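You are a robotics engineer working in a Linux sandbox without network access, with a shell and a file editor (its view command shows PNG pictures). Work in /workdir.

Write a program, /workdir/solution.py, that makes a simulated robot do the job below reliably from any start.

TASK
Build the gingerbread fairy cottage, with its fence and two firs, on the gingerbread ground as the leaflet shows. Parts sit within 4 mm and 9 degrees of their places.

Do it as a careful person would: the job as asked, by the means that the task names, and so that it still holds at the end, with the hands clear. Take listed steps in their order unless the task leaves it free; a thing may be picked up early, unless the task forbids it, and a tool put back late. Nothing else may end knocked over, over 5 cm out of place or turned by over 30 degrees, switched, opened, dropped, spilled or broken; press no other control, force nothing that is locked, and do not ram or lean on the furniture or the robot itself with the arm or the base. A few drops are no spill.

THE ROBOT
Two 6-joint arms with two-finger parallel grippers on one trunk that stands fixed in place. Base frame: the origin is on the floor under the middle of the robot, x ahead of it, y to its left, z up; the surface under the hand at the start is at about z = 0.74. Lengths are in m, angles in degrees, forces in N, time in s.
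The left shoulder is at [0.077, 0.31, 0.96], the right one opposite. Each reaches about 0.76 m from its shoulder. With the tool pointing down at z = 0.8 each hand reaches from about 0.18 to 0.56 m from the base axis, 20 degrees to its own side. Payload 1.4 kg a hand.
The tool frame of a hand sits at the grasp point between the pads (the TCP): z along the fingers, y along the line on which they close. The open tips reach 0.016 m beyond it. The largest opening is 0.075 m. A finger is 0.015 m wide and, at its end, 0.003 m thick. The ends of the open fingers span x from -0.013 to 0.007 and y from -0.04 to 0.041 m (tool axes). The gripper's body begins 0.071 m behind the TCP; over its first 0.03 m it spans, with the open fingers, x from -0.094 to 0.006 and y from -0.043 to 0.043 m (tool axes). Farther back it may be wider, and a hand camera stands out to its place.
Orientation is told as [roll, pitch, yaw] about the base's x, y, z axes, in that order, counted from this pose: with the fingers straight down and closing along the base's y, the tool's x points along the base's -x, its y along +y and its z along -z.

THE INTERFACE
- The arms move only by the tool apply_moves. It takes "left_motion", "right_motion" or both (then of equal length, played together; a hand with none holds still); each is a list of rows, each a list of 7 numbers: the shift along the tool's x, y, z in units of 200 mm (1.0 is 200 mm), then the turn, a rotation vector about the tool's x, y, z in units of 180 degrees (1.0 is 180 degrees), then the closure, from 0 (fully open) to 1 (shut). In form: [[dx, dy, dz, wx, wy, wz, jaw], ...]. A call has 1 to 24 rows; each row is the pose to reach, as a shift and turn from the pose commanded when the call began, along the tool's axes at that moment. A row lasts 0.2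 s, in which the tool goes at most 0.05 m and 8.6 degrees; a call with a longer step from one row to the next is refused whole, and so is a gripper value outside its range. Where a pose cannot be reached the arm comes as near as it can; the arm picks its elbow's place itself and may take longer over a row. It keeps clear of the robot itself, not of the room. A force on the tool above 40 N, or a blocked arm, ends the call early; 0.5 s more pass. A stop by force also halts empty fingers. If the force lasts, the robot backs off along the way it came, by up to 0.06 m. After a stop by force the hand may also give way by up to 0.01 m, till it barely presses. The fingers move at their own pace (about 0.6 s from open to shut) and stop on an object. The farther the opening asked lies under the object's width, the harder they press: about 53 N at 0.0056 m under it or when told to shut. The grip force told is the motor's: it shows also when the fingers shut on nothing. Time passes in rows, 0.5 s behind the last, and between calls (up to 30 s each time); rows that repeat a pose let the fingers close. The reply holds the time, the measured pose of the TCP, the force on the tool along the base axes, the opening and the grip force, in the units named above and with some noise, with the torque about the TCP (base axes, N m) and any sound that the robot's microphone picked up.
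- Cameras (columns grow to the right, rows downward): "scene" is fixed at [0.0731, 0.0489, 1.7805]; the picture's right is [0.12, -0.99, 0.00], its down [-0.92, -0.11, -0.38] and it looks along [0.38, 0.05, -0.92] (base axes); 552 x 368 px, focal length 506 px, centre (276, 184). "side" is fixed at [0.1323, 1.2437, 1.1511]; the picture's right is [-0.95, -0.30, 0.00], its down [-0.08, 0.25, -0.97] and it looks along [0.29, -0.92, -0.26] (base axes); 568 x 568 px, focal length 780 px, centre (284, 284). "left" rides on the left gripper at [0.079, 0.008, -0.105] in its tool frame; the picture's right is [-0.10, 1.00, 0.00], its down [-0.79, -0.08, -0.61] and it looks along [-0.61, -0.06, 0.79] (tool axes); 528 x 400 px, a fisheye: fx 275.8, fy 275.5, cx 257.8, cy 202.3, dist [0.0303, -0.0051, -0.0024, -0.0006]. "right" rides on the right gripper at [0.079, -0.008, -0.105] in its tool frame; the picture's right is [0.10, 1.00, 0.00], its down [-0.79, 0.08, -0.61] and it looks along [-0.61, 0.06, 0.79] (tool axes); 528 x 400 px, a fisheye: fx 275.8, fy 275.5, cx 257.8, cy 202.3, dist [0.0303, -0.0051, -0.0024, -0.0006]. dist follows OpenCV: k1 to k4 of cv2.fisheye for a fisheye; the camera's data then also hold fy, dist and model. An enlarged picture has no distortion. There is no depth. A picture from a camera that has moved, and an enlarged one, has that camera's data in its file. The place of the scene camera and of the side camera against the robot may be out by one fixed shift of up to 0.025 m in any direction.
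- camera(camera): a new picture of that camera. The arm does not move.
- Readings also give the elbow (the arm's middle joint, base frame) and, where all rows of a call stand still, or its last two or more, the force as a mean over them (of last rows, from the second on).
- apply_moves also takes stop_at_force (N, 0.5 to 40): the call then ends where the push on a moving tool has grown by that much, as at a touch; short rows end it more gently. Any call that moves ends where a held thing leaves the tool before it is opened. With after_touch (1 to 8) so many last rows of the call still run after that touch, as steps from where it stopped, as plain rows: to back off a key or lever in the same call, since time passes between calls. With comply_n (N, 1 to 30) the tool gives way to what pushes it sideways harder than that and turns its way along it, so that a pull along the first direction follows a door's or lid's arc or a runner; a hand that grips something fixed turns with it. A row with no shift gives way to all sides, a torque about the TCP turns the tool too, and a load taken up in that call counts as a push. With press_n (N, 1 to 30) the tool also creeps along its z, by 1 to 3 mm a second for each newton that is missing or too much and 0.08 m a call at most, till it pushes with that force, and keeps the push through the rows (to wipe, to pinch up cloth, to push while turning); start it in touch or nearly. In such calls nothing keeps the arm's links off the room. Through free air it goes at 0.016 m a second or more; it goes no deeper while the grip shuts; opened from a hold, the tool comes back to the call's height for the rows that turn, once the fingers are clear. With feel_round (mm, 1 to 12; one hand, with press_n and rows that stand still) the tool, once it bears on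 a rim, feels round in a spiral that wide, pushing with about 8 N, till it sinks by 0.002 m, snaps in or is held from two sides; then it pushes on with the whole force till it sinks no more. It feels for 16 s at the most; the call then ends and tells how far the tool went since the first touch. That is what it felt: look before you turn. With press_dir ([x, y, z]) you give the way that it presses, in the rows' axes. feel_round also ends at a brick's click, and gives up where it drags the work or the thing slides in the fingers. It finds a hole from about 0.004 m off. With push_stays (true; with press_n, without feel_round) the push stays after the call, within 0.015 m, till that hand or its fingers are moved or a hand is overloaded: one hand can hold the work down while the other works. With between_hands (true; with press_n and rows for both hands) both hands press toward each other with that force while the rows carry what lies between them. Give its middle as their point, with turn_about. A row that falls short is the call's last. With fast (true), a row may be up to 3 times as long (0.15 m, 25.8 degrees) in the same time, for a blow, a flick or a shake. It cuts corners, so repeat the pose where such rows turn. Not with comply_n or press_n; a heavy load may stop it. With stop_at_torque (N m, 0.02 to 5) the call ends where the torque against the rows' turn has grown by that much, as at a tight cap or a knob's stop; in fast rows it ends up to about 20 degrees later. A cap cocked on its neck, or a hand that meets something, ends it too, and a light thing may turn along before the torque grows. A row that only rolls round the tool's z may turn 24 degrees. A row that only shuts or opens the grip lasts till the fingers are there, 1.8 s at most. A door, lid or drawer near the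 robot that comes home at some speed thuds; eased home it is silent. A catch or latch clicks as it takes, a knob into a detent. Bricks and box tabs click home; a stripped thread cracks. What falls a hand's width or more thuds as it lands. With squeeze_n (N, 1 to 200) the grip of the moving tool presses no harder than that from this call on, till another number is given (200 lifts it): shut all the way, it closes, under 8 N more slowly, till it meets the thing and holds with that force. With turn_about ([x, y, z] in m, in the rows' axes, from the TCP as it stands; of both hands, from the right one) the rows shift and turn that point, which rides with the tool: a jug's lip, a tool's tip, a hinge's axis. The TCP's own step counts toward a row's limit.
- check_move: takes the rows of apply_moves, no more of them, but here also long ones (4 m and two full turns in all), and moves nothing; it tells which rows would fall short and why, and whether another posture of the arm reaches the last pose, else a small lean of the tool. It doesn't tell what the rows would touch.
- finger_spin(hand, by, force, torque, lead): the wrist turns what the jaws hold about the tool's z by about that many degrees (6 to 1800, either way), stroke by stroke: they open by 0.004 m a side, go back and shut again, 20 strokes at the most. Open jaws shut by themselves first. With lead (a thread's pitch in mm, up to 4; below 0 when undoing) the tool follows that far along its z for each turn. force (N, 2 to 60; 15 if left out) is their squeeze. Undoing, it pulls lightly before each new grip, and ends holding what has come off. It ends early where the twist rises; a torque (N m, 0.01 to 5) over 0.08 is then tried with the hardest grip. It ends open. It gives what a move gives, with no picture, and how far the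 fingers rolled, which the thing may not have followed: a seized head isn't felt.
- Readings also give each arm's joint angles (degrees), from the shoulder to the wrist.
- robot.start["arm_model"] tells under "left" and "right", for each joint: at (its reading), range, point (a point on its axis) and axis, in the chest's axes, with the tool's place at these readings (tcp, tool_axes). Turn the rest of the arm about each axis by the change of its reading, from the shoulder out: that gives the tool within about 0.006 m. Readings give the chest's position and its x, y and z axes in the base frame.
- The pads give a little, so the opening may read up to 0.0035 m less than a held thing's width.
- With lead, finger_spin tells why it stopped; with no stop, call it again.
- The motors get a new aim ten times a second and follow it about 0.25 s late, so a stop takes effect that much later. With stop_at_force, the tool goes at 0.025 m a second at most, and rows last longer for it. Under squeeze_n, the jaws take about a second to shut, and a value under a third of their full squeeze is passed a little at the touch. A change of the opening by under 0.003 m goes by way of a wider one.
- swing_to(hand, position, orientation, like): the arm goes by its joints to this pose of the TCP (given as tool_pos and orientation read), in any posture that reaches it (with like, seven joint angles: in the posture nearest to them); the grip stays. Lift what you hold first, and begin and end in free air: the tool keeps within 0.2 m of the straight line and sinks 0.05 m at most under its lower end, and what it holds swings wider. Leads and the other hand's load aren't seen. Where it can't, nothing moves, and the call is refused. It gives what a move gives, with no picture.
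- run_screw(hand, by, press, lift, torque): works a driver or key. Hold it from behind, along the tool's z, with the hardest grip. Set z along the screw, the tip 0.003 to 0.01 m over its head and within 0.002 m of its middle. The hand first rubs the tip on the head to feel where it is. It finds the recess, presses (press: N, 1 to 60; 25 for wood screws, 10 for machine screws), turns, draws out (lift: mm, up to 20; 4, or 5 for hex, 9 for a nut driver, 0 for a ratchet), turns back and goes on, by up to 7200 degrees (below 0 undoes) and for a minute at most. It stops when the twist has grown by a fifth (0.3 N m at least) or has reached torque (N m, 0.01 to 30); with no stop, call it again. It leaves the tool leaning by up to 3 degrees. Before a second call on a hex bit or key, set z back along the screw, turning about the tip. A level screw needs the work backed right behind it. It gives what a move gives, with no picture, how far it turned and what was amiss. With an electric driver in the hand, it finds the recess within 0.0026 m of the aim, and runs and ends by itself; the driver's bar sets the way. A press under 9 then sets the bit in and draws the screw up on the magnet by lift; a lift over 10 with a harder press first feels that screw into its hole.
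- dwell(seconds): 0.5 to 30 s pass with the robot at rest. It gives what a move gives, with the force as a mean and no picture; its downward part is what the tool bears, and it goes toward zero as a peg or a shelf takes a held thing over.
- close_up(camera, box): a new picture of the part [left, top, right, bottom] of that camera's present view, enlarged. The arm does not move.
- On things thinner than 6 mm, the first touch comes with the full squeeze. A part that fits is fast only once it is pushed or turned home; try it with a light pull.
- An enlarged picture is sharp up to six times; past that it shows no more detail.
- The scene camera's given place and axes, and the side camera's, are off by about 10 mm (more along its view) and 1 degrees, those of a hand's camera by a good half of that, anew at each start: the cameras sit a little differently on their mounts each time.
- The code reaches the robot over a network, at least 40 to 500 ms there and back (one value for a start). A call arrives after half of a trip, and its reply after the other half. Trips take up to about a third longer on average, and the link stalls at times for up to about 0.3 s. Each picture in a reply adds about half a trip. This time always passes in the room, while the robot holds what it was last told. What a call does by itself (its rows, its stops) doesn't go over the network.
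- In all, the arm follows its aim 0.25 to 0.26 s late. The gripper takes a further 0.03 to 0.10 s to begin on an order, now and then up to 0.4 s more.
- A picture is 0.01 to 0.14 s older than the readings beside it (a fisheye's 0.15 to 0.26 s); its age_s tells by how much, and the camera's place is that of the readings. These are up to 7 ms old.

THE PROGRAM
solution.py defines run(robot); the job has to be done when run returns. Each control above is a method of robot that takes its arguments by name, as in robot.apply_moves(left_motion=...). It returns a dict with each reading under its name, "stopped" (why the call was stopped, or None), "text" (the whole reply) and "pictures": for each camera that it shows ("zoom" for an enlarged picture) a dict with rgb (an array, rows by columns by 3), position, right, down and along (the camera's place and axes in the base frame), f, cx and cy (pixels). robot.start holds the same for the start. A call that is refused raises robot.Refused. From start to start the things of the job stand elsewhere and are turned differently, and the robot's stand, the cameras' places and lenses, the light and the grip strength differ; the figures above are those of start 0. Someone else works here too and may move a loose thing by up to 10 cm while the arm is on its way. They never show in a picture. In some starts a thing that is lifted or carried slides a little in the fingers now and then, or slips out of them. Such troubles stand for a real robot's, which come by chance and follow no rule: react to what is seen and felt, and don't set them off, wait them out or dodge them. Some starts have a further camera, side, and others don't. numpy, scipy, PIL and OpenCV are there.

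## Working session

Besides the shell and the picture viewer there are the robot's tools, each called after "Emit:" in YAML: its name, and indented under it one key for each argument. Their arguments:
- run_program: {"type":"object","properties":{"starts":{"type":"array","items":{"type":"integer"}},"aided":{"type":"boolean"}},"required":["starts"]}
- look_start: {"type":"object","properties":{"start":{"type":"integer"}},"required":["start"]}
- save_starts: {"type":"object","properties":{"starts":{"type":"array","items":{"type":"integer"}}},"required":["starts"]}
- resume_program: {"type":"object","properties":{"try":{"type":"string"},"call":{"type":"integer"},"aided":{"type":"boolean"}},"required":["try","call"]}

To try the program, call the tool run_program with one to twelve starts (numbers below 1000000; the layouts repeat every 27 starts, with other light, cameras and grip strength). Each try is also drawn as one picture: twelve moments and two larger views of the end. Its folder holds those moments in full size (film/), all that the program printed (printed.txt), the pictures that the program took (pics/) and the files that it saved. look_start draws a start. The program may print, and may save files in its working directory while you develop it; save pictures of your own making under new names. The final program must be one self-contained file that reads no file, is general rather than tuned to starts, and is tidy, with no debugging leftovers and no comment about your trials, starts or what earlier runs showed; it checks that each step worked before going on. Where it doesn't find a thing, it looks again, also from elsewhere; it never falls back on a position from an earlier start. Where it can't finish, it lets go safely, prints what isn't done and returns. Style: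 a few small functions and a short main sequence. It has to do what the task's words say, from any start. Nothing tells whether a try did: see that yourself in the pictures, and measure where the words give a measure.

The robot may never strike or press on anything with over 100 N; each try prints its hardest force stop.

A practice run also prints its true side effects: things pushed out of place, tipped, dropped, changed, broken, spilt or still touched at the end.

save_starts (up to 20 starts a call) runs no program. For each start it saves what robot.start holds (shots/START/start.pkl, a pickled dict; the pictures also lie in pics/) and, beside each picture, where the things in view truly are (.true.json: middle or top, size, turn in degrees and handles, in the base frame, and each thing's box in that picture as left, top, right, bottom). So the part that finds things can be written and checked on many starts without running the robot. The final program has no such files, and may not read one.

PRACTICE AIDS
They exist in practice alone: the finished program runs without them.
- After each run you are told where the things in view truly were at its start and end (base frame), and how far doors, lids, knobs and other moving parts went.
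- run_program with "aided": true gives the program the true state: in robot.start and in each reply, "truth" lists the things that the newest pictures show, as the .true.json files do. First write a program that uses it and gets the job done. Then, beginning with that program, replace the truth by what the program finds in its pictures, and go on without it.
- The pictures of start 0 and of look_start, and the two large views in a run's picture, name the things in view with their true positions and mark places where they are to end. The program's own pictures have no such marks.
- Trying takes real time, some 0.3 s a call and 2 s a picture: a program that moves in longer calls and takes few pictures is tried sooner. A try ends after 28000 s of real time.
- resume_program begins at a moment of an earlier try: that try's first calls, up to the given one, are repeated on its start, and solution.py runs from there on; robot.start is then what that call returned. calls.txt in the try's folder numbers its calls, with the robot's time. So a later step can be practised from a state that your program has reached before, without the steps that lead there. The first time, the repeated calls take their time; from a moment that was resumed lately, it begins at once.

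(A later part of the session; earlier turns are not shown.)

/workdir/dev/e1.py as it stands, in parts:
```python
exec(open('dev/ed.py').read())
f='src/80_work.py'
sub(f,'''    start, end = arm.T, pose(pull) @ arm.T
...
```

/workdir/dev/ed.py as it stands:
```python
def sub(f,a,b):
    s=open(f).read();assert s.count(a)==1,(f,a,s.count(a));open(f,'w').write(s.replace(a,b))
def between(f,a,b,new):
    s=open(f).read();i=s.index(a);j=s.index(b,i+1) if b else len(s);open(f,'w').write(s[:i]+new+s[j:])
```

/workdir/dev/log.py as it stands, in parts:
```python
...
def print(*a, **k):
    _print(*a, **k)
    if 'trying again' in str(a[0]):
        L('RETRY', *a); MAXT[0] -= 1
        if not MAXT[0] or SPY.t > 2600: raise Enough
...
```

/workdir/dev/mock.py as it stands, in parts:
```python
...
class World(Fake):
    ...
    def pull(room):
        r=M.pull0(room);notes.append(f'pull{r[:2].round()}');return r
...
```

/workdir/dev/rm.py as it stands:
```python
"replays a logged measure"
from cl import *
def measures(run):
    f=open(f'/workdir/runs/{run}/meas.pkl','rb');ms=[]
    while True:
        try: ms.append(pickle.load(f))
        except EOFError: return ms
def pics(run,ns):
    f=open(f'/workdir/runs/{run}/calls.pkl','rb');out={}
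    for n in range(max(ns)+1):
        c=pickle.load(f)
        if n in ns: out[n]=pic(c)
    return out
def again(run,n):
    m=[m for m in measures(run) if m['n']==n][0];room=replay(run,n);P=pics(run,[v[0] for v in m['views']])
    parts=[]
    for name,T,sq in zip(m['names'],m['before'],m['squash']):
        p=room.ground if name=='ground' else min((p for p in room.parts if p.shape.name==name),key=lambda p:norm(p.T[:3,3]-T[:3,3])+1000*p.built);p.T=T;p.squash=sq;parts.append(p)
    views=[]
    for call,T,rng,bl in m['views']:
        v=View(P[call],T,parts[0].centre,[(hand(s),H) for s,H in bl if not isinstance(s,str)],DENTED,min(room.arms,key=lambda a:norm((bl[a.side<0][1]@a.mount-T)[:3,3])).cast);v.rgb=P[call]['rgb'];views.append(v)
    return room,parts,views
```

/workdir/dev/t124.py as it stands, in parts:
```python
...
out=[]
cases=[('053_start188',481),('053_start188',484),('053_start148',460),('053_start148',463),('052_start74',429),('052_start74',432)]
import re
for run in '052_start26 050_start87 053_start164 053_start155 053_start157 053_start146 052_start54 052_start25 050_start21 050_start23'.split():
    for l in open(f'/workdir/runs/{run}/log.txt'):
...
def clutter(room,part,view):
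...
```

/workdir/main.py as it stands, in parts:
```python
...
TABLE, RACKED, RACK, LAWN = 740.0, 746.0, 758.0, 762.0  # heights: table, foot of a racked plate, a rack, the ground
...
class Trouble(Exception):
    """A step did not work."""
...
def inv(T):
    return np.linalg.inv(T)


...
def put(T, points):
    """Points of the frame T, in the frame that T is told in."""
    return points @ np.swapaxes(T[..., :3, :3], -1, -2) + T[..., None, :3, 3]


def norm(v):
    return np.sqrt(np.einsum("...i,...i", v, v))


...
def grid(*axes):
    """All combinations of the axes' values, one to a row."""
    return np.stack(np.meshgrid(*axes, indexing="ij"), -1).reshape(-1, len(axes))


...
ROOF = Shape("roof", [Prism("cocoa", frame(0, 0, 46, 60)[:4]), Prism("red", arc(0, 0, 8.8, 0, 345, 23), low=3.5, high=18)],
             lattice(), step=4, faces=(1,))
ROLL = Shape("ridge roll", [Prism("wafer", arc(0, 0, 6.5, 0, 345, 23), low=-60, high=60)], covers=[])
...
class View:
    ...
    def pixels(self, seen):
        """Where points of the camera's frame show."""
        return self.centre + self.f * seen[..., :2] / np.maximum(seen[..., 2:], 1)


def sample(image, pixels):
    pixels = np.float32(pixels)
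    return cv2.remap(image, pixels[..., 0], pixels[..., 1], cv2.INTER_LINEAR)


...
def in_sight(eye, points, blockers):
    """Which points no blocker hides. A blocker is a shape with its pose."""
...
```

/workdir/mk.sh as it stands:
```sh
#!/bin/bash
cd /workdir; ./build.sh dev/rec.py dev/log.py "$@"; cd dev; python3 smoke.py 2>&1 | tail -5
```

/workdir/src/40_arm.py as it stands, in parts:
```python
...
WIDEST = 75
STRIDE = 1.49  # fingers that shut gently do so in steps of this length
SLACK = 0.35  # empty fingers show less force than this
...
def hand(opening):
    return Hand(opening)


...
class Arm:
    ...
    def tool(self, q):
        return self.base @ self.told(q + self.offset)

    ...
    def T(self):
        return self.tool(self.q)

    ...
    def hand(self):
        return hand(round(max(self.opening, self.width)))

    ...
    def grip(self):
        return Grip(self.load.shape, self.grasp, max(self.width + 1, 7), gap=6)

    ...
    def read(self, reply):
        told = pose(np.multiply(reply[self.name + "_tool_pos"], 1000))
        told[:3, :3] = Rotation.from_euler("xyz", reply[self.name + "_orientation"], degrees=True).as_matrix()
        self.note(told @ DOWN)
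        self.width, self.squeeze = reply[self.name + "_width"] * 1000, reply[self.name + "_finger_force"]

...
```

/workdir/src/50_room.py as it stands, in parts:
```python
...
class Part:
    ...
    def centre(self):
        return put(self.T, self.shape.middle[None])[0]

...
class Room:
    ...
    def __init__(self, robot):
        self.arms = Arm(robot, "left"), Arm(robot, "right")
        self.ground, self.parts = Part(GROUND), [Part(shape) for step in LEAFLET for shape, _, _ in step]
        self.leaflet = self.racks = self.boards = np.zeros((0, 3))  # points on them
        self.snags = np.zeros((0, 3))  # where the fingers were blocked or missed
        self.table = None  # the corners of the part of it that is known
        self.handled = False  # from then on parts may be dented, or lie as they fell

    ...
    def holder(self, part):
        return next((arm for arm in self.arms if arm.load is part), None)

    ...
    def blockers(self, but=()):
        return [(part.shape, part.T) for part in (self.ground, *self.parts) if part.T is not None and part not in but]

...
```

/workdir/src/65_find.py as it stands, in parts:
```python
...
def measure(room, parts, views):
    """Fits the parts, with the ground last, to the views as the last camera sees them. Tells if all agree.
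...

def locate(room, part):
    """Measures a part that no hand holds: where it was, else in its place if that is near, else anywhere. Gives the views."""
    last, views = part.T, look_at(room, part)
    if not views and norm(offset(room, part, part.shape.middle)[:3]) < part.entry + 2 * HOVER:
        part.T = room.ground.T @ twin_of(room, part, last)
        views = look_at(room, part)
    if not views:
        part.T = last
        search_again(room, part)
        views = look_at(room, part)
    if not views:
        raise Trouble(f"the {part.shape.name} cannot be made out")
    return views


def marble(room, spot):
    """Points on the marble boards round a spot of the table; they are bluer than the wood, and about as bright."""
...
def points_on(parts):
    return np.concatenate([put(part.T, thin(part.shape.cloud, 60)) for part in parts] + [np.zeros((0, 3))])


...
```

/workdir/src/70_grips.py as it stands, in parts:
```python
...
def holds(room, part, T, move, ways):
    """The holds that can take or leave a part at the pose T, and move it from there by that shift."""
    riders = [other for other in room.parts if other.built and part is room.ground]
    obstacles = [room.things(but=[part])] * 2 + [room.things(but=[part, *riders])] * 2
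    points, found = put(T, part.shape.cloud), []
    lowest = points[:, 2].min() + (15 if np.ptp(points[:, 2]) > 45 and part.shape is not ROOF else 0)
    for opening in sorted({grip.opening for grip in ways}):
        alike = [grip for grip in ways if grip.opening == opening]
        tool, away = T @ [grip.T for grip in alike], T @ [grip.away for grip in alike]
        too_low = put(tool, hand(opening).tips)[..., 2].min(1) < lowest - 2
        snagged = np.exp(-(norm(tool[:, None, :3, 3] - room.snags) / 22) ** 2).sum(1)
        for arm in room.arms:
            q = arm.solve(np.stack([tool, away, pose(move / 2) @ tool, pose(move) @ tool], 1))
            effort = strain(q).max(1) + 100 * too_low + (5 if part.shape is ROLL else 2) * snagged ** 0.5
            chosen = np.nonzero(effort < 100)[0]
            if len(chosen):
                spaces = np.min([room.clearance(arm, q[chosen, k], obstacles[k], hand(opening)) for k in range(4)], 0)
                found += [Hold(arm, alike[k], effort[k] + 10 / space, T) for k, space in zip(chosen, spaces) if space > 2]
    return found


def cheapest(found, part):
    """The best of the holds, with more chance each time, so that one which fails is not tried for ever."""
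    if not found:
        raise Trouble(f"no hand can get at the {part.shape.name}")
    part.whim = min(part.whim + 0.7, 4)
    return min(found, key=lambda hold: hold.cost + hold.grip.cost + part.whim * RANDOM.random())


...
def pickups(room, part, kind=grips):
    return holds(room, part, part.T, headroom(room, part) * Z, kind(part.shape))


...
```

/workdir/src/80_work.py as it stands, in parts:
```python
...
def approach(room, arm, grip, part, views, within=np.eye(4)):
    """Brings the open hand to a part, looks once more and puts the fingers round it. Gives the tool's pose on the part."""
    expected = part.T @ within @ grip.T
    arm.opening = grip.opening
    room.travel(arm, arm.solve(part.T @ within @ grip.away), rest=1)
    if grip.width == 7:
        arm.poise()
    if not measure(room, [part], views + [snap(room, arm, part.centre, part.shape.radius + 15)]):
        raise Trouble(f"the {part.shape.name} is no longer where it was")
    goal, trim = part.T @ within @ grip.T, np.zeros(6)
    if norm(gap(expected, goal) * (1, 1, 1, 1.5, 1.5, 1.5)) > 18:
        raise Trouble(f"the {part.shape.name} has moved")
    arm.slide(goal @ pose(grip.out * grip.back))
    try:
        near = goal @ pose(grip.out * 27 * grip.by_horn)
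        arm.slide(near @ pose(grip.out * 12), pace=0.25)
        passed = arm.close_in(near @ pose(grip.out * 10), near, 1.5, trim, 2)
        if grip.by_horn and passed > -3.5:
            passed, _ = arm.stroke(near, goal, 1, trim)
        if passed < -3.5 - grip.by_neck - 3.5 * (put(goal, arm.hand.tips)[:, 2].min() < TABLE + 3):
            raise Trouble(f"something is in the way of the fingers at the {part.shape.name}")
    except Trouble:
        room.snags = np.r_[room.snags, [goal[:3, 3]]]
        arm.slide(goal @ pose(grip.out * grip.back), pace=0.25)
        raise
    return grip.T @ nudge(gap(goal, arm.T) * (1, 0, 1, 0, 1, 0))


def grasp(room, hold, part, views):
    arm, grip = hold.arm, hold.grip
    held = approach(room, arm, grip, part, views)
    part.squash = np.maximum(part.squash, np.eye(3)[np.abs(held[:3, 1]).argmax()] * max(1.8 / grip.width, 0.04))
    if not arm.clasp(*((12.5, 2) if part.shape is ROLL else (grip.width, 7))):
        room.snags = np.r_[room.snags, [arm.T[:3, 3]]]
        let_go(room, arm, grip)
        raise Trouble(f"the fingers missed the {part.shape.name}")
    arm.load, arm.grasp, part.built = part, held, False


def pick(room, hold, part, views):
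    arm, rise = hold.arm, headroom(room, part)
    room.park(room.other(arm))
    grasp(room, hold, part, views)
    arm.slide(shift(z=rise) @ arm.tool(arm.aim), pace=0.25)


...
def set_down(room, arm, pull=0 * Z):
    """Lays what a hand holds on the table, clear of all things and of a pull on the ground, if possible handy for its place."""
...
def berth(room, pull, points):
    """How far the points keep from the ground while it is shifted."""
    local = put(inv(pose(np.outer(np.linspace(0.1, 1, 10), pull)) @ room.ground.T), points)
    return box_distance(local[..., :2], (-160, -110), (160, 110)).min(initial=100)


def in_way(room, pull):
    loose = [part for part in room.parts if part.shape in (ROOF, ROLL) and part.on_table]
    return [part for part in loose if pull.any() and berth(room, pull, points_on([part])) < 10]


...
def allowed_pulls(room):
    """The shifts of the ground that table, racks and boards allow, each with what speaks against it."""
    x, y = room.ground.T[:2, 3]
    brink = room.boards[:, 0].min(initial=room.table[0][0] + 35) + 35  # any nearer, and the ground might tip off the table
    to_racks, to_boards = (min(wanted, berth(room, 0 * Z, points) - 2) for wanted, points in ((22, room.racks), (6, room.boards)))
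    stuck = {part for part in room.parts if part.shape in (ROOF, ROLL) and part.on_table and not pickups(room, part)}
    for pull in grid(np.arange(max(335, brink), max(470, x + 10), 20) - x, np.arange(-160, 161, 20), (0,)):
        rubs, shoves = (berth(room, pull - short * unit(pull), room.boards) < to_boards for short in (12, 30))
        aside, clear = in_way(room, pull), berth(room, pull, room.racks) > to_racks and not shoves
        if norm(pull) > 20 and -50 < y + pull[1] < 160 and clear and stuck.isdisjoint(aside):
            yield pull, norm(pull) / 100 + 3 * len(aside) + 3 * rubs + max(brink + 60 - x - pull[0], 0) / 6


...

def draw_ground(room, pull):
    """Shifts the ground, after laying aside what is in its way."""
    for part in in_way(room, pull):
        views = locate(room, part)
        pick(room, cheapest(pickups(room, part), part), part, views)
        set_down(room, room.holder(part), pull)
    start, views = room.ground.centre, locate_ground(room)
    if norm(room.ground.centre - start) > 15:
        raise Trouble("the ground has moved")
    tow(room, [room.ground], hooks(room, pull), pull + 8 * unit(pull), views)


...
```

View /workdir/v/a.png

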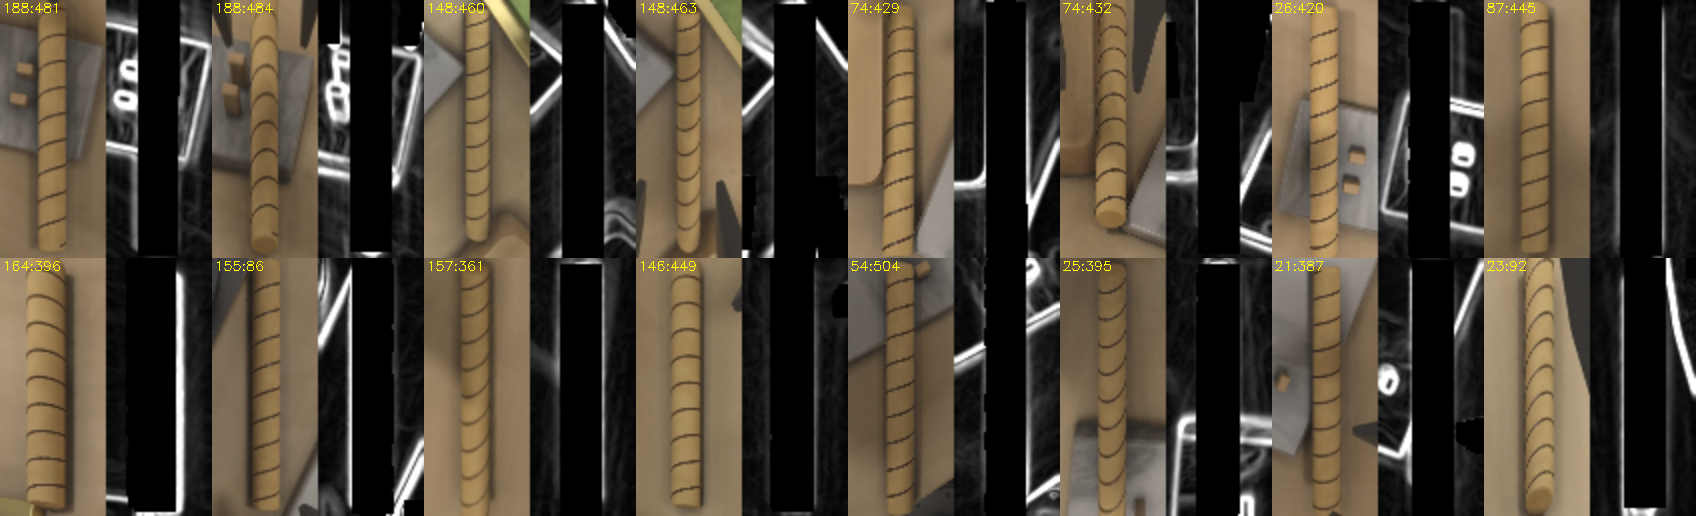

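```bash
cd /workdir && cat > /tmp/e5.py <<'EOF'
exec(open('dev/ed.py').read())
f='src/80_work.py'
sub('src/65_find.py','''def locate(room, part):''','''def clutter(room, roll, view):
    """Points on edges that show beside the roll, such as those of the boards and their pegs, which a finger could meet."""
    points = put(roll.T, grid(range(-24, 25), (-3,), range(-64, 65)))
    strip = sample(view.layers, view.pixels(put(inv(view.T), points)).reshape(49, -1, 2))[..., :3]
    edges = norm(np.gradient(cv2.GaussianBlur(strip, (0, 0), 0.8), axis=1)) > 0.05
    shown = in_sight(view.T[:3, 3], points, view.hands + room.blockers()).reshape(49, -1) & strip.all(-1)
    return points[np.flatnonzero(edges * cv2.erode(np.uint8(shown), np.ones((7, 15))))[::12]]


def locate(room, part):''')
sub('src/65_find.py','''        raise Trouble(f"the {part.shape.name} cannot be made out")
''','''        raise Trouble(f"the {part.shape.name} cannot be made out")
    if part.shape is ROLL and part.centre[2] < LAWN + 20:
        seen = clutter(room, part, views[-1])
        room.snags = np.r_[room.snags, seen[norm(seen[:, None] - room.snags).min(1, initial=99) > 5]]
''')
sub('src/50_room.py','# where the fingers were blocked or missed','# where the fingertips were blocked, or might be')
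sub('src/70_grips.py','np.exp(-(norm(tool[:, None, :3, 3] - room.snags) / 22) ** 2).sum(1)','np.exp(-(norm(put(tool, NIP) - room.snags) / 16) ** 2).sum(1)')
sub('src/40_arm.py','STRIDE = 1.49','NIP = np.array([[0, 0, 13]])  # the point of the tool between the fingertips\nSTRIDE = 1.49')
sub(f,'[goal[:3, 3]]]','put(goal, NIP)]')
sub(f,'[arm.T[:3, 3]]]','put(arm.T, NIP)]')
sub(f,'''        if passed < -3.5 - grip.by_neck - 3.5 * (put(goal, arm.hand.tips)[:, 2].min() < TABLE + 3):
''','''        wanted, reached = put(np.array([goal, arm.T]), arm.hand.tips)[..., 2].min(1) - TABLE
        if passed < -3.5 - grip.by_neck - 3.5 * (wanted < 3) or part.shape is ROLL and reached > max(wanted, 2.5) + 2.8:
''')
sub(f,'''    loose = [part for part in room.parts if part.shape in (ROOF, ROLL) and part.on_table]
    return [part for part in loose if pull.any() and berth(room, pull, points_on([part])) < 10]
''','''    return [part for part in strays(room) if pull.any() and berth(room, pull, points_on([part])) < 10]
''')
sub(f,'''def in_way(room, pull):''','''def strays(room):
    """The parts that lie about where the ground could run into them."""
    return [part for part in room.parts if part.on_table or part.shape is ROLL and not part.built]


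def in_way(room, pull):''')
sub(f,'{part for part in room.parts if part.shape in (ROOF, ROLL) and part.on_table and not pickups(room, part)}','{part for part in strays(room) if not pickups(room, part)}')
sub(f,"norm(pull) / 100 + 3 * len(aside)","norm(pull) / 100 + 5 * len(aside)")
between(f,'def draw_ground(room, pull):','    start, views = room.ground.centre','''def lay_aside(room, part, pull):
    """Takes a part out of the way of a pull on the ground, and looks where it has come to lie."""
    views = locate(room, part)
    try:
        pick(room, cheapest(pickups(room, part), part), part, views)
        set_down(room, room.holder(part), pull)
    finally:
        if not room.holder(part):
            locate(room, part)
    if part in in_way(room, pull):
        raise Trouble(f"the {part.shape.name} is still in the way of the ground")


def draw_ground(room, pull):
    """Shifts the ground, after laying aside what is in its way."""
    for part in in_way(room, pull):
        lay_aside(room, part, pull)
''')
EOF
python3 /tmp/e5.py; ./mk.sh; grep -n "RACKED" src/*.py | head -3; cd dev; cat > t125.py <<'EOF'
from rm import *
for run,n in [('053_start188',481),('053_start148',460),('052_start74',429),('052_start26',420),('053_start164',396),('052_start54',504),('050_start21',387),('050_start23',92)]:
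    room,parts,views=again(run,n);part=parts[0];M.measure(room,parts,views)
    room.snags=M.clutter(room,part,views[-1]);H=M.pickups(room,part)
    best={}
    for h in H:
        k=int(round(put(h.grip.T,M.NIP)[0,2]/20)*20);best[k]=min(best.get(k,99),round(h.cost+h.grip.cost,1))
    print(run,len(room.snags),sorted((k,float(v)) for k,v in best.items()))
EOF
python3 t125.py
```

```text
end t=47 calls=17 cpu=1 built=0 
src/10_geometry.py:19:TABLE, RACKED, RACK, LAWN = 740.0, 746.0, 758.0, 762.0  # heights: table, foot of a racked plate, a rack, the ground
src/65_find.py:19:        poses = [shift(z=z + 3.5) for z in (TABLE, TABLE + 8, LAWN)] + [shift(z=RACKED) @ UPRIGHT] * (0 if shape is ROOF else 4)
053_start188 22 [(-40, 11.1), (-20, 11.0), (0, 7.5), (20, 7.5), (40, 3.9)]
053_start148 13 [(-40, 11.2), (-20, 7.0), (0, 2.5), (20, 1.6), (40, 2.2)]
052_start74 6 [(-40, 2.1), (-20, 1.6), (0, 2.6), (20, 7.6)]
052_start26 27 [(-40, 3.9), (-20, 9.0), (0, 9.4), (20, 12.2), (40, 11.4)]
053_start164 3 [(0, 7.3), (20, 4.2), (40, 6.8)]
052_start54 21 [(-40, 9.8), (-20, 8.2), (0, 3.6), (20, 2.4), (40, 7.2)]
050_start21 9 [(-40, 2.7), (-20, 4.8), (0, 5.6), (20, 7.1), (40, 6.0)]
050_start23 4 [(-40, 3.6), (-20, 4.6), (0, 2.7), (20, 1.7), (40, 3.6)]
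```

```bash
cd /workdir && python3 - <<'EOF'
exec(open('dev/ed.py').read())
sub('src/80_work.py',"if part.on_table or part.shape is ROLL and not part.built]","if (part.on_table or part.shape is ROLL) and not (part.racked or part.built)]")
EOF
./mk.sh
```

```text
end t=47 calls=17 cpu=1 built=0 
```

Emit:
run_program:
  starts: [215,175,163,167,170,180,178,162]

```text
start 215: the program ran to its end; ended at 1456 s after 742 calls; force stops 0; side effects: none; picture: runs/054_start215/film.png
truly, at the start (base frame, m): gingerbread ground middle [0.462, 0.018, 0.751], turned -177.0 degrees; doorway gable middle [0.569, 0.319, 0.811], turned -90.0 degrees; window gable middle [0.619, 0.319, 0.811], turned -90.0 degrees; cottage door middle [0.474, -0.208, 0.775], turned -72.0 degrees; cottage fence middle [0.504, -0.3, 0.771], turned -72.0 degrees; cottage wall middle [0.464, 0.319, 0.776], turned -90.0 degrees; forked fir half middle [0.524, -0.202, 0.788], turned -72.0 degrees; pointed fir half middle [0.572, -0.187, 0.792], turned -72.0 degrees; cottage wall middle [0.514, 0.319, 0.776], turned -90.0 degrees; forked fir half middle [0.556, -0.301, 0.788], turned -72.0 degrees; pointed fir half middle [0.604, -0.285, 0.792], turned -72.0 degrees; cottage roof middle [0.333, 0.471, 0.76], turned 141.0 degrees; cottage roof middle [0.335, 0.277, 0.76], turned -4.0 degrees; wafer ridge roll middle [0.331, -0.299, 0.754], turned 120.0 degrees; marble roof board middle [0.34, 0.352, 0.744], turned -94.0 degrees; moss brownie middle [0.388, -0.48, 0.758], turned -90.0 degrees
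truly, at the end (base frame, m): gingerbread ground middle [0.455, 0.0, 0.751], turned -175.0 degrees; doorway gable middle [0.507, 0.021, 0.815], turned -175.0 degrees; window gable middle [0.515, -0.06, 0.815], turned -174.0 degrees; cottage door middle [0.525, 0.049, 0.779], turned -85.0 degrees; cottage fence middle [0.446, 0.081, 0.775], turned -175.0 degrees; cottage wall middle [0.552, -0.015, 0.792], turned 96.0 degrees; forked fir half middle [0.352, 0.036, 0.792], turned 6.0 degrees; pointed fir half middle [0.351, 0.036, 0.808], turned -84.0 degrees; cottage wall middle [0.468, -0.023, 0.792], turned 96.0 degrees; forked fir half middle [0.366, -0.06, 0.792], turned 5.0 degrees; pointed fir half middle [0.367, -0.06, 0.808], turned -85.0 degrees; cottage roof middle [0.553, -0.012, 0.855], turned 6.0 degrees; cottage roof middle [0.469, -0.024, 0.855], turned 6.0 degrees; wafer ridge roll middle [0.511, -0.019, 0.887], turned 6.0 degrees; moss brownie middle [0.388, -0.48, 0.758], turned -90.0 degrees; marble roof board middle [0.338, 0.365, 0.744], turned -93.0 degrees
The roof may not sit well.
end t=1456 calls=742 cpu=296 built=13

start 175: the program ran to its end; ended at 1284 s after 637 calls; force stops 0; side effects: none; picture: runs/054_start175/film.png
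truly, at the start (base frame, m): gingerbread ground middle [0.514, 0.094, 0.751], turned -90.0 degrees; doorway gable middle [0.567, 0.422, 0.811], turned -87.0 degrees; window gable middle [0.617, 0.425, 0.811], turned -87.0 degrees; cottage door middle [0.452, -0.169, 0.775], turned -78.0 degrees; cottage fence middle [0.472, -0.264, 0.771], turned -78.0 degrees; cottage wall middle [0.463, 0.417, 0.776], turned -87.0 degrees; forked fir half middle [0.503, -0.168, 0.788], turned -78.0 degrees; pointed fir half middle [0.552, -0.158, 0.792], turned -78.0 degrees; cottage wall middle [0.513, 0.419, 0.776], turned -87.0 degrees; forked fir half middle [0.524, -0.27, 0.788], turned -78.0 degrees; pointed fir half middle [0.573, -0.26, 0.792], turned -78.0 degrees; cottage roof middle [0.338, 0.515, 0.76], turned 1.0 degrees; cottage roof middle [0.346, 0.344, 0.76], turned 6.0 degrees; wafer ridge roll middle [0.306, 0.001, 0.746], turned -151.0 degrees; marble roof board middle [0.339, 0.419, 0.744], turned -84.0 degrees; moss brownie middle [0.388, -0.43, 0.758], turned -90.0 degrees
truly, at the end (base frame, m): gingerbread ground middle [0.47, 0.073, 0.751], turned -90.0 degrees; doorway gable middle [0.455, 0.128, 0.815], turned -90.0 degrees; window gable middle [0.536, 0.127, 0.815], turned -90.0 degrees; cottage door middle [0.429, 0.149, 0.779], turned 179.0 degrees; cottage fence middle [0.39, 0.075, 0.775], turned 90.0 degrees; cottage wall middle [0.495, 0.086, 0.792], turned 179.0 degrees; forked fir half middle [0.522, -0.022, 0.792], turned -90.0 degrees; pointed fir half middle [0.522, -0.022, 0.808], turned 1.0 degrees; cottage wall middle [0.495, 0.17, 0.792], turned 180.0 degrees; forked fir half middle [0.425, -0.025, 0.792], turned -90.0 degrees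; pointed fir half middle [0.425, -0.024, 0.808], turned 0.0 degrees; cottage roof middle [0.496, 0.085, 0.855], turned -91.0 degrees; cottage roof middle [0.496, 0.17, 0.855], turned -91.0 degrees; wafer ridge roll middle [0.496, 0.128, 0.887], turned -91.0 degrees; moss brownie middle [0.388, -0.43, 0.758], turned -90.0 degrees; marble roof board middle [0.339, 0.419, 0.744], turned -84.0 degrees
end t=1284 calls=637 cpu=133 built=13

start 163: the program ran to its end; ended at 1397 s after 651 calls; force stops 0; side effects: none; picture: runs/054_start163/film.png
truly, at the start (base frame, m): gingerbread ground middle [0.528, 0.126, 0.751], turned -88.0 degrees; doorway gable middle [0.576, 0.446, 0.811], turned -83.0 degrees; window gable middle [0.625, 0.452, 0.811], turned -83.0 degrees; cottage door middle [0.454, -0.169, 0.775], turned -69.0 degrees; cottage fence middle [0.488, -0.26, 0.771], turned -69.0 degrees; cottage wall middle [0.472, 0.433, 0.776], turned -83.0 degrees; forked fir half middle [0.504, -0.161, 0.788], turned -69.0 degrees; pointed fir half middle [0.551, -0.143, 0.792], turned -69.0 degrees; cottage wall middle [0.521, 0.439, 0.776], turned -83.0 degrees; forked fir half middle [0.54, -0.258, 0.788], turned -69.0 degrees; pointed fir half middle [0.587, -0.241, 0.792], turned -69.0 degrees; cottage roof middle [0.322, 0.551, 0.76], turned 102.0 degrees; cottage roof middle [0.331, 0.152, 0.752], turned -6.0 degrees; wafer ridge roll middle [0.366, -0.278, 0.754], turned -25.0 degrees; marble roof board middle [0.348, 0.456, 0.744], turned -86.0 degrees; moss brownie middle [0.388, -0.43, 0.758], turned -90.0 degrees
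truly, at the end (base frame, m): gingerbread ground middle [0.476, 0.107, 0.751], turned -88.0 degrees; doorway gable middle [0.459, 0.162, 0.815], turned -88.0 degrees; window gable middle [0.54, 0.164, 0.815], turned -88.0 degrees; cottage door middle [0.434, 0.181, 0.779], turned 2.0 degrees; cottage fence middle [0.397, 0.106, 0.775], turned 92.0 degrees; cottage wall middle [0.501, 0.121, 0.792], turned -178.0 degrees; forked fir half middle [0.53, 0.015, 0.792], turned -88.0 degrees; pointed fir half middle [0.53, 0.015, 0.808], turned 2.0 degrees; cottage wall middle [0.498, 0.204, 0.792], turned -178.0 degrees; forked fir half middle [0.434, 0.009, 0.792], turned -88.0 degrees; pointed fir half middle [0.434, 0.009, 0.808], turned 2.0 degrees; cottage roof middle [0.502, 0.121, 0.855], turned -88.0 degrees; cottage roof middle [0.499, 0.205, 0.855], turned 92.0 degrees; wafer ridge roll middle [0.5, 0.163, 0.887], turned -88.0 degrees; marble roof board middle [0.348, 0.456, 0.744], turned -86.0 degrees; moss brownie middle [0.388, -0.43, 0.758], turned -90.0 degrees
truly, parts that move: green brownie box right front ear turns from 90 (shut) to 0 (open) degrees: -0 at the start, -0 to -0 on the way, -0 at the end; green brownie box inner wall turns from 90 (shut) to 0 (open) degrees: -0 at the start, -0 to -0 on the way, -0 at the end; green brownie box wall top turns from 90 (shut) to 0 (open) degrees: -0 at the start, -0 to -0 on the way, -0 at the end
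the ground is no longer where it was; trying again
the fingers missed the door; trying again
the right arm was stopped: right hand out of reach, approached as far as the arm can; trying again
end t=1396 calls=651 cpu=134 built=13

start 167: the program ran to its end; ended at 1189 s after 626 calls; force stops 0; side effects: none; picture: runs/054_start167/film.png
truly, at the start (base frame, m): gingerbread ground middle [0.526, 0.104, 0.751], turned -87.0 degrees; doorway gable middle [0.549, 0.445, 0.811], turned -92.0 degrees; window gable middle [0.599, 0.443, 0.811], turned -92.0 degrees; cottage door middle [0.496, -0.146, 0.775], turned -100.0 degrees; cottage fence middle [0.48, -0.241, 0.771], turned -100.0 degrees; cottage wall middle [0.444, 0.45, 0.776], turned -92.0 degrees; forked fir half middle [0.544, -0.164, 0.788], turned -100.0 degrees; pointed fir half middle [0.593, -0.172, 0.792], turned -100.0 degrees; cottage wall middle [0.494, 0.448, 0.776], turned -92.0 degrees; forked fir half middle [0.526, -0.266, 0.788], turned -100.0 degrees; pointed fir half middle [0.576, -0.275, 0.792], turned -100.0 degrees; cottage roof middle [0.344, 0.51, 0.76], turned 1.0 degrees; cottage roof middle [0.326, 0.374, 0.76], turned -175.0 degrees; wafer ridge roll middle [0.302, -0.12, 0.754], turned 103.0 degrees; marble roof board middle [0.345, 0.435, 0.744], turned -89.0 degrees; moss brownie middle [0.388, -0.43, 0.758], turned -90.0 degrees
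truly, at the end (base frame, m): gingerbread ground middle [0.458, 0.086, 0.751], turned -88.0 degrees; doorway gable middle [0.441, 0.141, 0.815], turned -88.0 degrees; window gable middle [0.524, 0.142, 0.815], turned -88.0 degrees; cottage door middle [0.415, 0.162, 0.779], turned -177.0 degrees; cottage fence middle [0.378, 0.084, 0.775], turned -88.0 degrees; cottage wall middle [0.483, 0.1, 0.792], turned -179.0 degrees; forked fir half middle [0.415, -0.014, 0.792], turned -88.0 degrees; pointed fir half middle [0.415, -0.015, 0.808], turned 1.0 degrees; cottage wall middle [0.481, 0.183, 0.792], turned -179.0 degrees; forked fir half middle [0.512, -0.006, 0.792], turned -88.0 degrees; pointed fir half middle [0.511, -0.006, 0.808], turned 2.0 degrees; cottage roof middle [0.48, 0.184, 0.856], turned -89.0 degrees; cottage roof middle [0.485, 0.099, 0.855], turned 91.0 degrees; wafer ridge roll middle [0.482, 0.141, 0.887], turned -89.0 degrees; moss brownie middle [0.388, -0.43, 0.758], turned -90.0 degrees; marble roof board middle [0.345, 0.435, 0.744], turned -89.0 degrees
the left arm was stopped: stopped in row 3 (left hand): the held thing left the tool; the commanded pose is now the measured one; trying again
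the left arm was stopped: left hand out of reach, approached as far as the arm can; trying again
end t=1189 calls=626 cpu=139 built=13

start 170: the program ran to its end; ended at 1139 s after 616 calls; force stops 0; side effects: none; picture: runs/054_start170/film.png
truly, at the start (base frame, m): gingerbread ground middle [0.476, 0.065, 0.751], turned -93.0 degrees; doorway gable middle [0.515, 0.381, 0.811], turned -100.0 degrees; window gable middle [0.564, 0.373, 0.811], turned -100.0 degrees; cottage door middle [0.476, -0.213, 0.775], turned -100.0 degrees; cottage fence middle [0.46, -0.308, 0.771], turned -100.0 degrees; cottage wall middle [0.412, 0.399, 0.776], turned -100.0 degrees; forked fir half middle [0.524, -0.231, 0.788], turned -100.0 degrees; pointed fir half middle [0.573, -0.239, 0.792], turned -100.0 degrees; cottage wall middle [0.461, 0.391, 0.776], turned -100.0 degrees; forked fir half middle [0.506, -0.333, 0.788], turned -100.0 degrees; pointed fir half middle [0.555, -0.342, 0.792], turned -100.0 degrees; cottage roof middle [0.284, 0.369, 0.76], turned -155.0 degrees; cottage roof middle [0.255, 0.217, 0.76], turned -176.0 degrees; wafer ridge roll middle [0.289, -0.143, 0.761], turned -78.0 degrees; marble roof board middle [0.284, 0.331, 0.744], turned -91.0 degrees; marble wafer board middle [0.282, -0.192, 0.748], turned -79.0 degrees
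truly, at the end (base frame, m): gingerbread ground middle [0.433, 0.051, 0.751], turned -93.0 degrees; doorway gable middle [0.421, 0.107, 0.815], turned -94.0 degrees; window gable middle [0.502, 0.102, 0.815], turned -93.0 degrees; cottage door middle [0.397, 0.129, 0.779], turned 177.0 degrees; cottage fence middle [0.354, 0.057, 0.775], turned -94.0 degrees; cottage wall middle [0.459, 0.062, 0.792], turned 177.0 degrees; forked fir half middle [0.383, -0.043, 0.792], turned -93.0 degrees; pointed fir half middle [0.382, -0.043, 0.808], turned -3.0 degrees; cottage wall middle [0.464, 0.146, 0.792], turned 176.0 degrees; forked fir half middle [0.48, -0.045, 0.792], turned -93.0 degrees; pointed fir half middle [0.481, -0.045, 0.808], turned -2.0 degrees; cottage roof middle [0.464, 0.146, 0.855], turned -94.0 degrees; cottage roof middle [0.46, 0.062, 0.855], turned 86.0 degrees; wafer ridge roll middle [0.462, 0.104, 0.887], turned -94.0 degrees; moss brownie middle [0.338, -0.48, 0.758], turned -90.0 degrees; marble roof board middle [0.284, 0.331, 0.744], turned -91.0 degrees
the window gable slipped out of the left hand; trying again
end t=1139 calls=616 cpu=116 built=13

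start 180: the program ran to its end; ended at 1047 s after 575 calls; force stops 0; side effects: none; picture: runs/054_start180/film.png
truly, at the start (base frame, m): gingerbread ground middle [0.521, 0.085, 0.751], turned -91.0 degrees; doorway gable middle [0.558, 0.385, 0.811], turned -81.0 degrees; window gable middle [0.608, 0.392, 0.811], turned -81.0 degrees; cottage door middle [0.485, -0.21, 0.775], turned -102.0 degrees; cottage fence middle [0.465, -0.304, 0.771], turned -102.0 degrees; cottage wall middle [0.455, 0.369, 0.776], turned -81.0 degrees; forked fir half middle [0.532, -0.23, 0.788], turned -102.0 degrees; pointed fir half middle [0.581, -0.241, 0.792], turned -102.0 degrees; cottage wall middle [0.504, 0.377, 0.776], turned -81.0 degrees; forked fir half middle [0.51, -0.332, 0.788], turned -102.0 degrees; pointed fir half middle [0.559, -0.342, 0.792], turned -102.0 degrees; cottage roof middle [0.336, 0.423, 0.76], turned -5.0 degrees; cottage roof middle [0.334, 0.055, 0.752], turned -4.0 degrees; wafer ridge roll middle [0.325, -0.146, 0.754], turned 90.0 degrees; marble roof board middle [0.334, 0.331, 0.744], turned -91.0 degrees; moss brownie middle [0.388, -0.48, 0.758], turned -90.0 degrees
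truly, at the end (base frame, m): gingerbread ground middle [0.472, 0.064, 0.751], turned -94.0 degrees; doorway gable middle [0.461, 0.12, 0.815], turned -94.0 degrees; window gable middle [0.542, 0.114, 0.815], turned -94.0 degrees; cottage door middle [0.437, 0.143, 0.779], turned 177.0 degrees; cottage fence middle [0.392, 0.069, 0.775], turned -94.0 degrees; cottage wall middle [0.499, 0.075, 0.792], turned 176.0 degrees; forked fir half middle [0.42, -0.03, 0.792], turned -94.0 degrees; pointed fir half middle [0.42, -0.029, 0.808], turned -3.0 degrees; cottage wall middle [0.504, 0.158, 0.792], turned 176.0 degrees; forked fir half middle [0.518, -0.033, 0.792], turned -93.0 degrees; pointed fir half middle [0.517, -0.033, 0.808], turned -3.0 degrees; cottage roof middle [0.506, 0.159, 0.855], turned -94.0 degrees; cottage roof middle [0.502, 0.075, 0.855], turned -94.0 degrees; wafer ridge roll middle [0.5, 0.117, 0.887], turned 86.0 degrees; moss brownie middle [0.388, -0.48, 0.758], turned -90.0 degrees; marble roof board middle [0.328, 0.33, 0.744], turned -93.0 degrees
end t=1047 calls=575 cpu=113 built=13

start 178: the program ran to its end; ended at 1266 s after 638 calls; force stops 0; side effects: none; picture: runs/054_start178/film.png
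truly, at the start (base frame, m): gingerbread ground middle [0.483, 0.051, 0.751], turned -95.0 degrees; doorway gable middle [0.572, 0.399, 0.811], turned -93.0 degrees; window gable middle [0.622, 0.397, 0.811], turned -93.0 degrees; cottage door middle [0.484, -0.182, 0.775], turned -104.0 degrees; cottage fence middle [0.46, -0.276, 0.771], turned -104.0 degrees; cottage wall middle [0.467, 0.406, 0.776], turned -93.0 degrees; forked fir half middle [0.53, -0.204, 0.788], turned -104.0 degrees; pointed fir half middle [0.579, -0.217, 0.792], turned -104.0 degrees; cottage wall middle [0.517, 0.403, 0.776], turned -93.0 degrees; forked fir half middle [0.505, -0.305, 0.788], turned -104.0 degrees; pointed fir half middle [0.553, -0.318, 0.792], turned -104.0 degrees; cottage roof middle [0.322, 0.477, 0.76], turned -69.0 degrees; cottage roof middle [0.34, 0.297, 0.76], turned -1.0 degrees; wafer ridge roll middle [0.362, -0.347, 0.751], turned 28.0 degrees; marble roof board middle [0.341, 0.372, 0.744], turned -91.0 degrees; moss brownie middle [0.388, -0.48, 0.758], turned -90.0 degrees
truly, at the end (base frame, m): gingerbread ground middle [0.411, 0.057, 0.751], turned -95.0 degrees; doorway gable middle [0.4, 0.114, 0.815], turned -95.0 degrees; window gable middle [0.481, 0.108, 0.815], turned -95.0 degrees; cottage door middle [0.377, 0.136, 0.779], turned 175.0 degrees; cottage fence middle [0.331, 0.063, 0.775], turned -94.0 degrees; cottage wall middle [0.437, 0.068, 0.792], turned 175.0 degrees; forked fir half middle [0.359, -0.036, 0.792], turned -95.0 degrees; pointed fir half middle [0.359, -0.036, 0.808], turned -5.0 degrees; cottage wall middle [0.444, 0.151, 0.792], turned 175.0 degrees; forked fir half middle [0.456, -0.04, 0.792], turned -95.0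 degrees; pointed fir half middle [0.456, -0.04, 0.808], turned -4.0 degrees; cottage roof middle [0.438, 0.069, 0.855], turned -95.0 degrees; cottage roof middle [0.445, 0.153, 0.855], turned 85.0 degrees; wafer ridge roll middle [0.443, 0.111, 0.887], turned 85.0 degrees; moss brownie middle [0.388, -0.48, 0.758], turned -90.0 degrees; marble roof board middle [0.341, 0.372, 0.744], turned -91.0 degrees
end t=1266 calls=638 cpu=120 built=13

start 162: the program ran to its end; ended at 1219 s after 669 calls; force stops 0; side effects: none; picture: runs/054_start162/film.png
truly, at the start (base frame, m): gingerbread ground middle [0.47, 0.077, 0.751], turned -9.0 degrees; doorway gable middle [0.563, 0.382, 0.811], turned -111.0 degrees; window gable middle [0.61, 0.365, 0.811], turned -111.0 degrees; cottage door middle [0.451, -0.148, 0.775], turned -95.0 degrees; cottage fence middle [0.442, -0.245, 0.771], turned -95.0 degrees; cottage wall middle [0.465, 0.419, 0.776], turned -111.0 degrees; forked fir half middle [0.5, -0.163, 0.788], turned -95.0 degrees; pointed fir half middle [0.55, -0.168, 0.792], turned -95.0 degrees; cottage wall middle [0.512, 0.402, 0.776], turned -111.0 degrees; forked fir half middle [0.49, -0.267, 0.788], turned -95.0 degrees; pointed fir half middle [0.54, -0.271, 0.792], turned -95.0 degrees; cottage roof middle [0.326, 0.446, 0.76], turned 2.0 degrees; cottage roof middle [0.331, 0.296, 0.76], turned 2.0 degrees; wafer ridge roll middle [0.301, -0.168, 0.752], turned 88.0 degrees; moss brownie middle [0.388, -0.43, 0.758], turned -90.0 degrees; marble roof board middle [0.329, 0.371, 0.744], turned -88.0 degrees
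truly, at the end (base frame, m): gingerbread ground middle [0.339, 0.03, 0.751], turned -9.0 degrees; doorway gable middle [0.281, 0.023, 0.815], turned 171.0 degrees; window gable middle [0.294, 0.103, 0.815], turned 171.0 degrees; cottage door middle [0.257, 0.002, 0.779], turned -101.0 degrees; cottage fence middle [0.326, -0.048, 0.775], turned 172.0 degrees; cottage wall middle [0.328, 0.057, 0.792], turned 81.0 degrees; forked fir half middle [0.43, -0.029, 0.792], turned -9.0 degrees; pointed fir half middle [0.43, -0.029, 0.808], turned -99.0 degrees; cottage wall middle [0.247, 0.07, 0.792], turned 81.0 degrees; forked fir half middle [0.44, 0.067, 0.792], turned -9.0 degrees; pointed fir half middle [0.44, 0.066, 0.808], turned -99.0 degrees; cottage roof middle [0.329, 0.057, 0.855], turned -9.0 degrees; cottage roof middle [0.246, 0.069, 0.855], turned -9.0 degrees; wafer ridge roll middle [0.288, 0.065, 0.887], turned 171.0 degrees; moss brownie middle [0.388, -0.43, 0.758], turned -90.0 degrees; marble roof board middle [0.329, 0.371, 0.744], turned -88.0 degrees
the ground does not come along; trying again
end t=1219 calls=669 cpu=159 built=13
```

```bash
cd /workdir; cp solution.py dev/solution_054.py; ls runs/054_start215 | grep -v state | head -20; ./lk 054_start215 300 2000 'seated roof|plan roof|pull|STATE.*roof|RETRY' | cut -c1-150 | head -50;  ./lk 053_start188 300 385 'seated roof|plan roof|pull|STATE.*roof|RETRY' | cut -c1-150 | head -50
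```

```text
calls.pkl
calls.txt
film
film.png
log.txt
meas.pkl
pics
printed.txt
solution.py
 408 776 pull [0 0 0.] [378.1 112.9] 179
 428 829 plan roof left w18 tips [-3.2 1.8 11.] z [-0.64 0.37 -0.67] cost 4.0;
 447 870 seated roof True [-1.1 0 0.7 0.8 -0.6 -0.6]
 453 875 seated roof True [0.2 1 0.7 0.4 0.2 0.2]
 453 875 STATE built roof
 453 875 pull [76.5 -120 0.] [378.5 113.1] 179
 488 940 pull [0 0 0.] [453.3 -1.8] -175
 500 978 seated roof False [1.7 -3.3 -0.5 0 0 0.2]
 502 980 seated roof False [1.7 -3.3 -0.5 -0.1 0 0.3]
 502 980 plan roof 
 502 980 pull [0 0 0.] [454.8 -1.] -174
 508 1009 seated roof False [1.7 -3.7 -0.6 0 0.1 0.1]
 510 1012 seated roof False [1.5 -3.8 -0.7 0 0 0.1]
 510 1012 plan roof 
 510 1012 pull [0 0 0.] [454.3 -3.6] -174
 516 1037 seated roof False [1.4 -3.5 -0.6 0.1 -0.1 0.]
 518 1039 seated roof False [1.3 -3.5 -0.6 0.1 -0.1 -0.]
 518 1039 plan roof 
 518 1039 pull [0 0 0.] [453.9 -0.4] -174
 524 1064 seated roof False [0.1 -4.2 -1.6 -0.1 0 0.1]
 526 1067 seated roof False [1.2 -3.6 -0.6 0 -0.1 0.1]
 526 1067 plan roof 
 526 1067 pull [0 0 0.] [454.1 -0.8] -174
 528 1088 plan roof left w18 tips [0 0 5.5] z [0 0 -1.] cost 0.7;
 547 1125 seated roof True [-1.7 0.1 1.2 -0.2 0 -0.4]
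 553 1131 seated roof True [-0.1 0.3 1 -0.2 0.1 0.3]
 553 1131 STATE built roof
 557 1142 seated roof True [0 0.2 0.4 -0.2 -0.2 0.3]
 557 1142 STATE checked roof
 318 618 pull [0 0 0.] [373.8 70.] 178
 336 670 plan roof left w18 tips [3.2 -1.8 11.] z [0.64 -0.37 -0.67] cost 6.7;
 352 702 seated roof True [0.2 0.4 -0.3 0 1.1 0.1]
 358 708 seated roof True [-0.4 -1.5 -0.2 -0.3 -0.1 -0.1]
 358 708 STATE built roof
 358 708 pull [80.5 -60 0.] [374.5 70.5] 178
 381 759 RETRY the ground does not come along; trying again
 383 764 pull [72.6 0 0.] [382.4 61.1] 179
```

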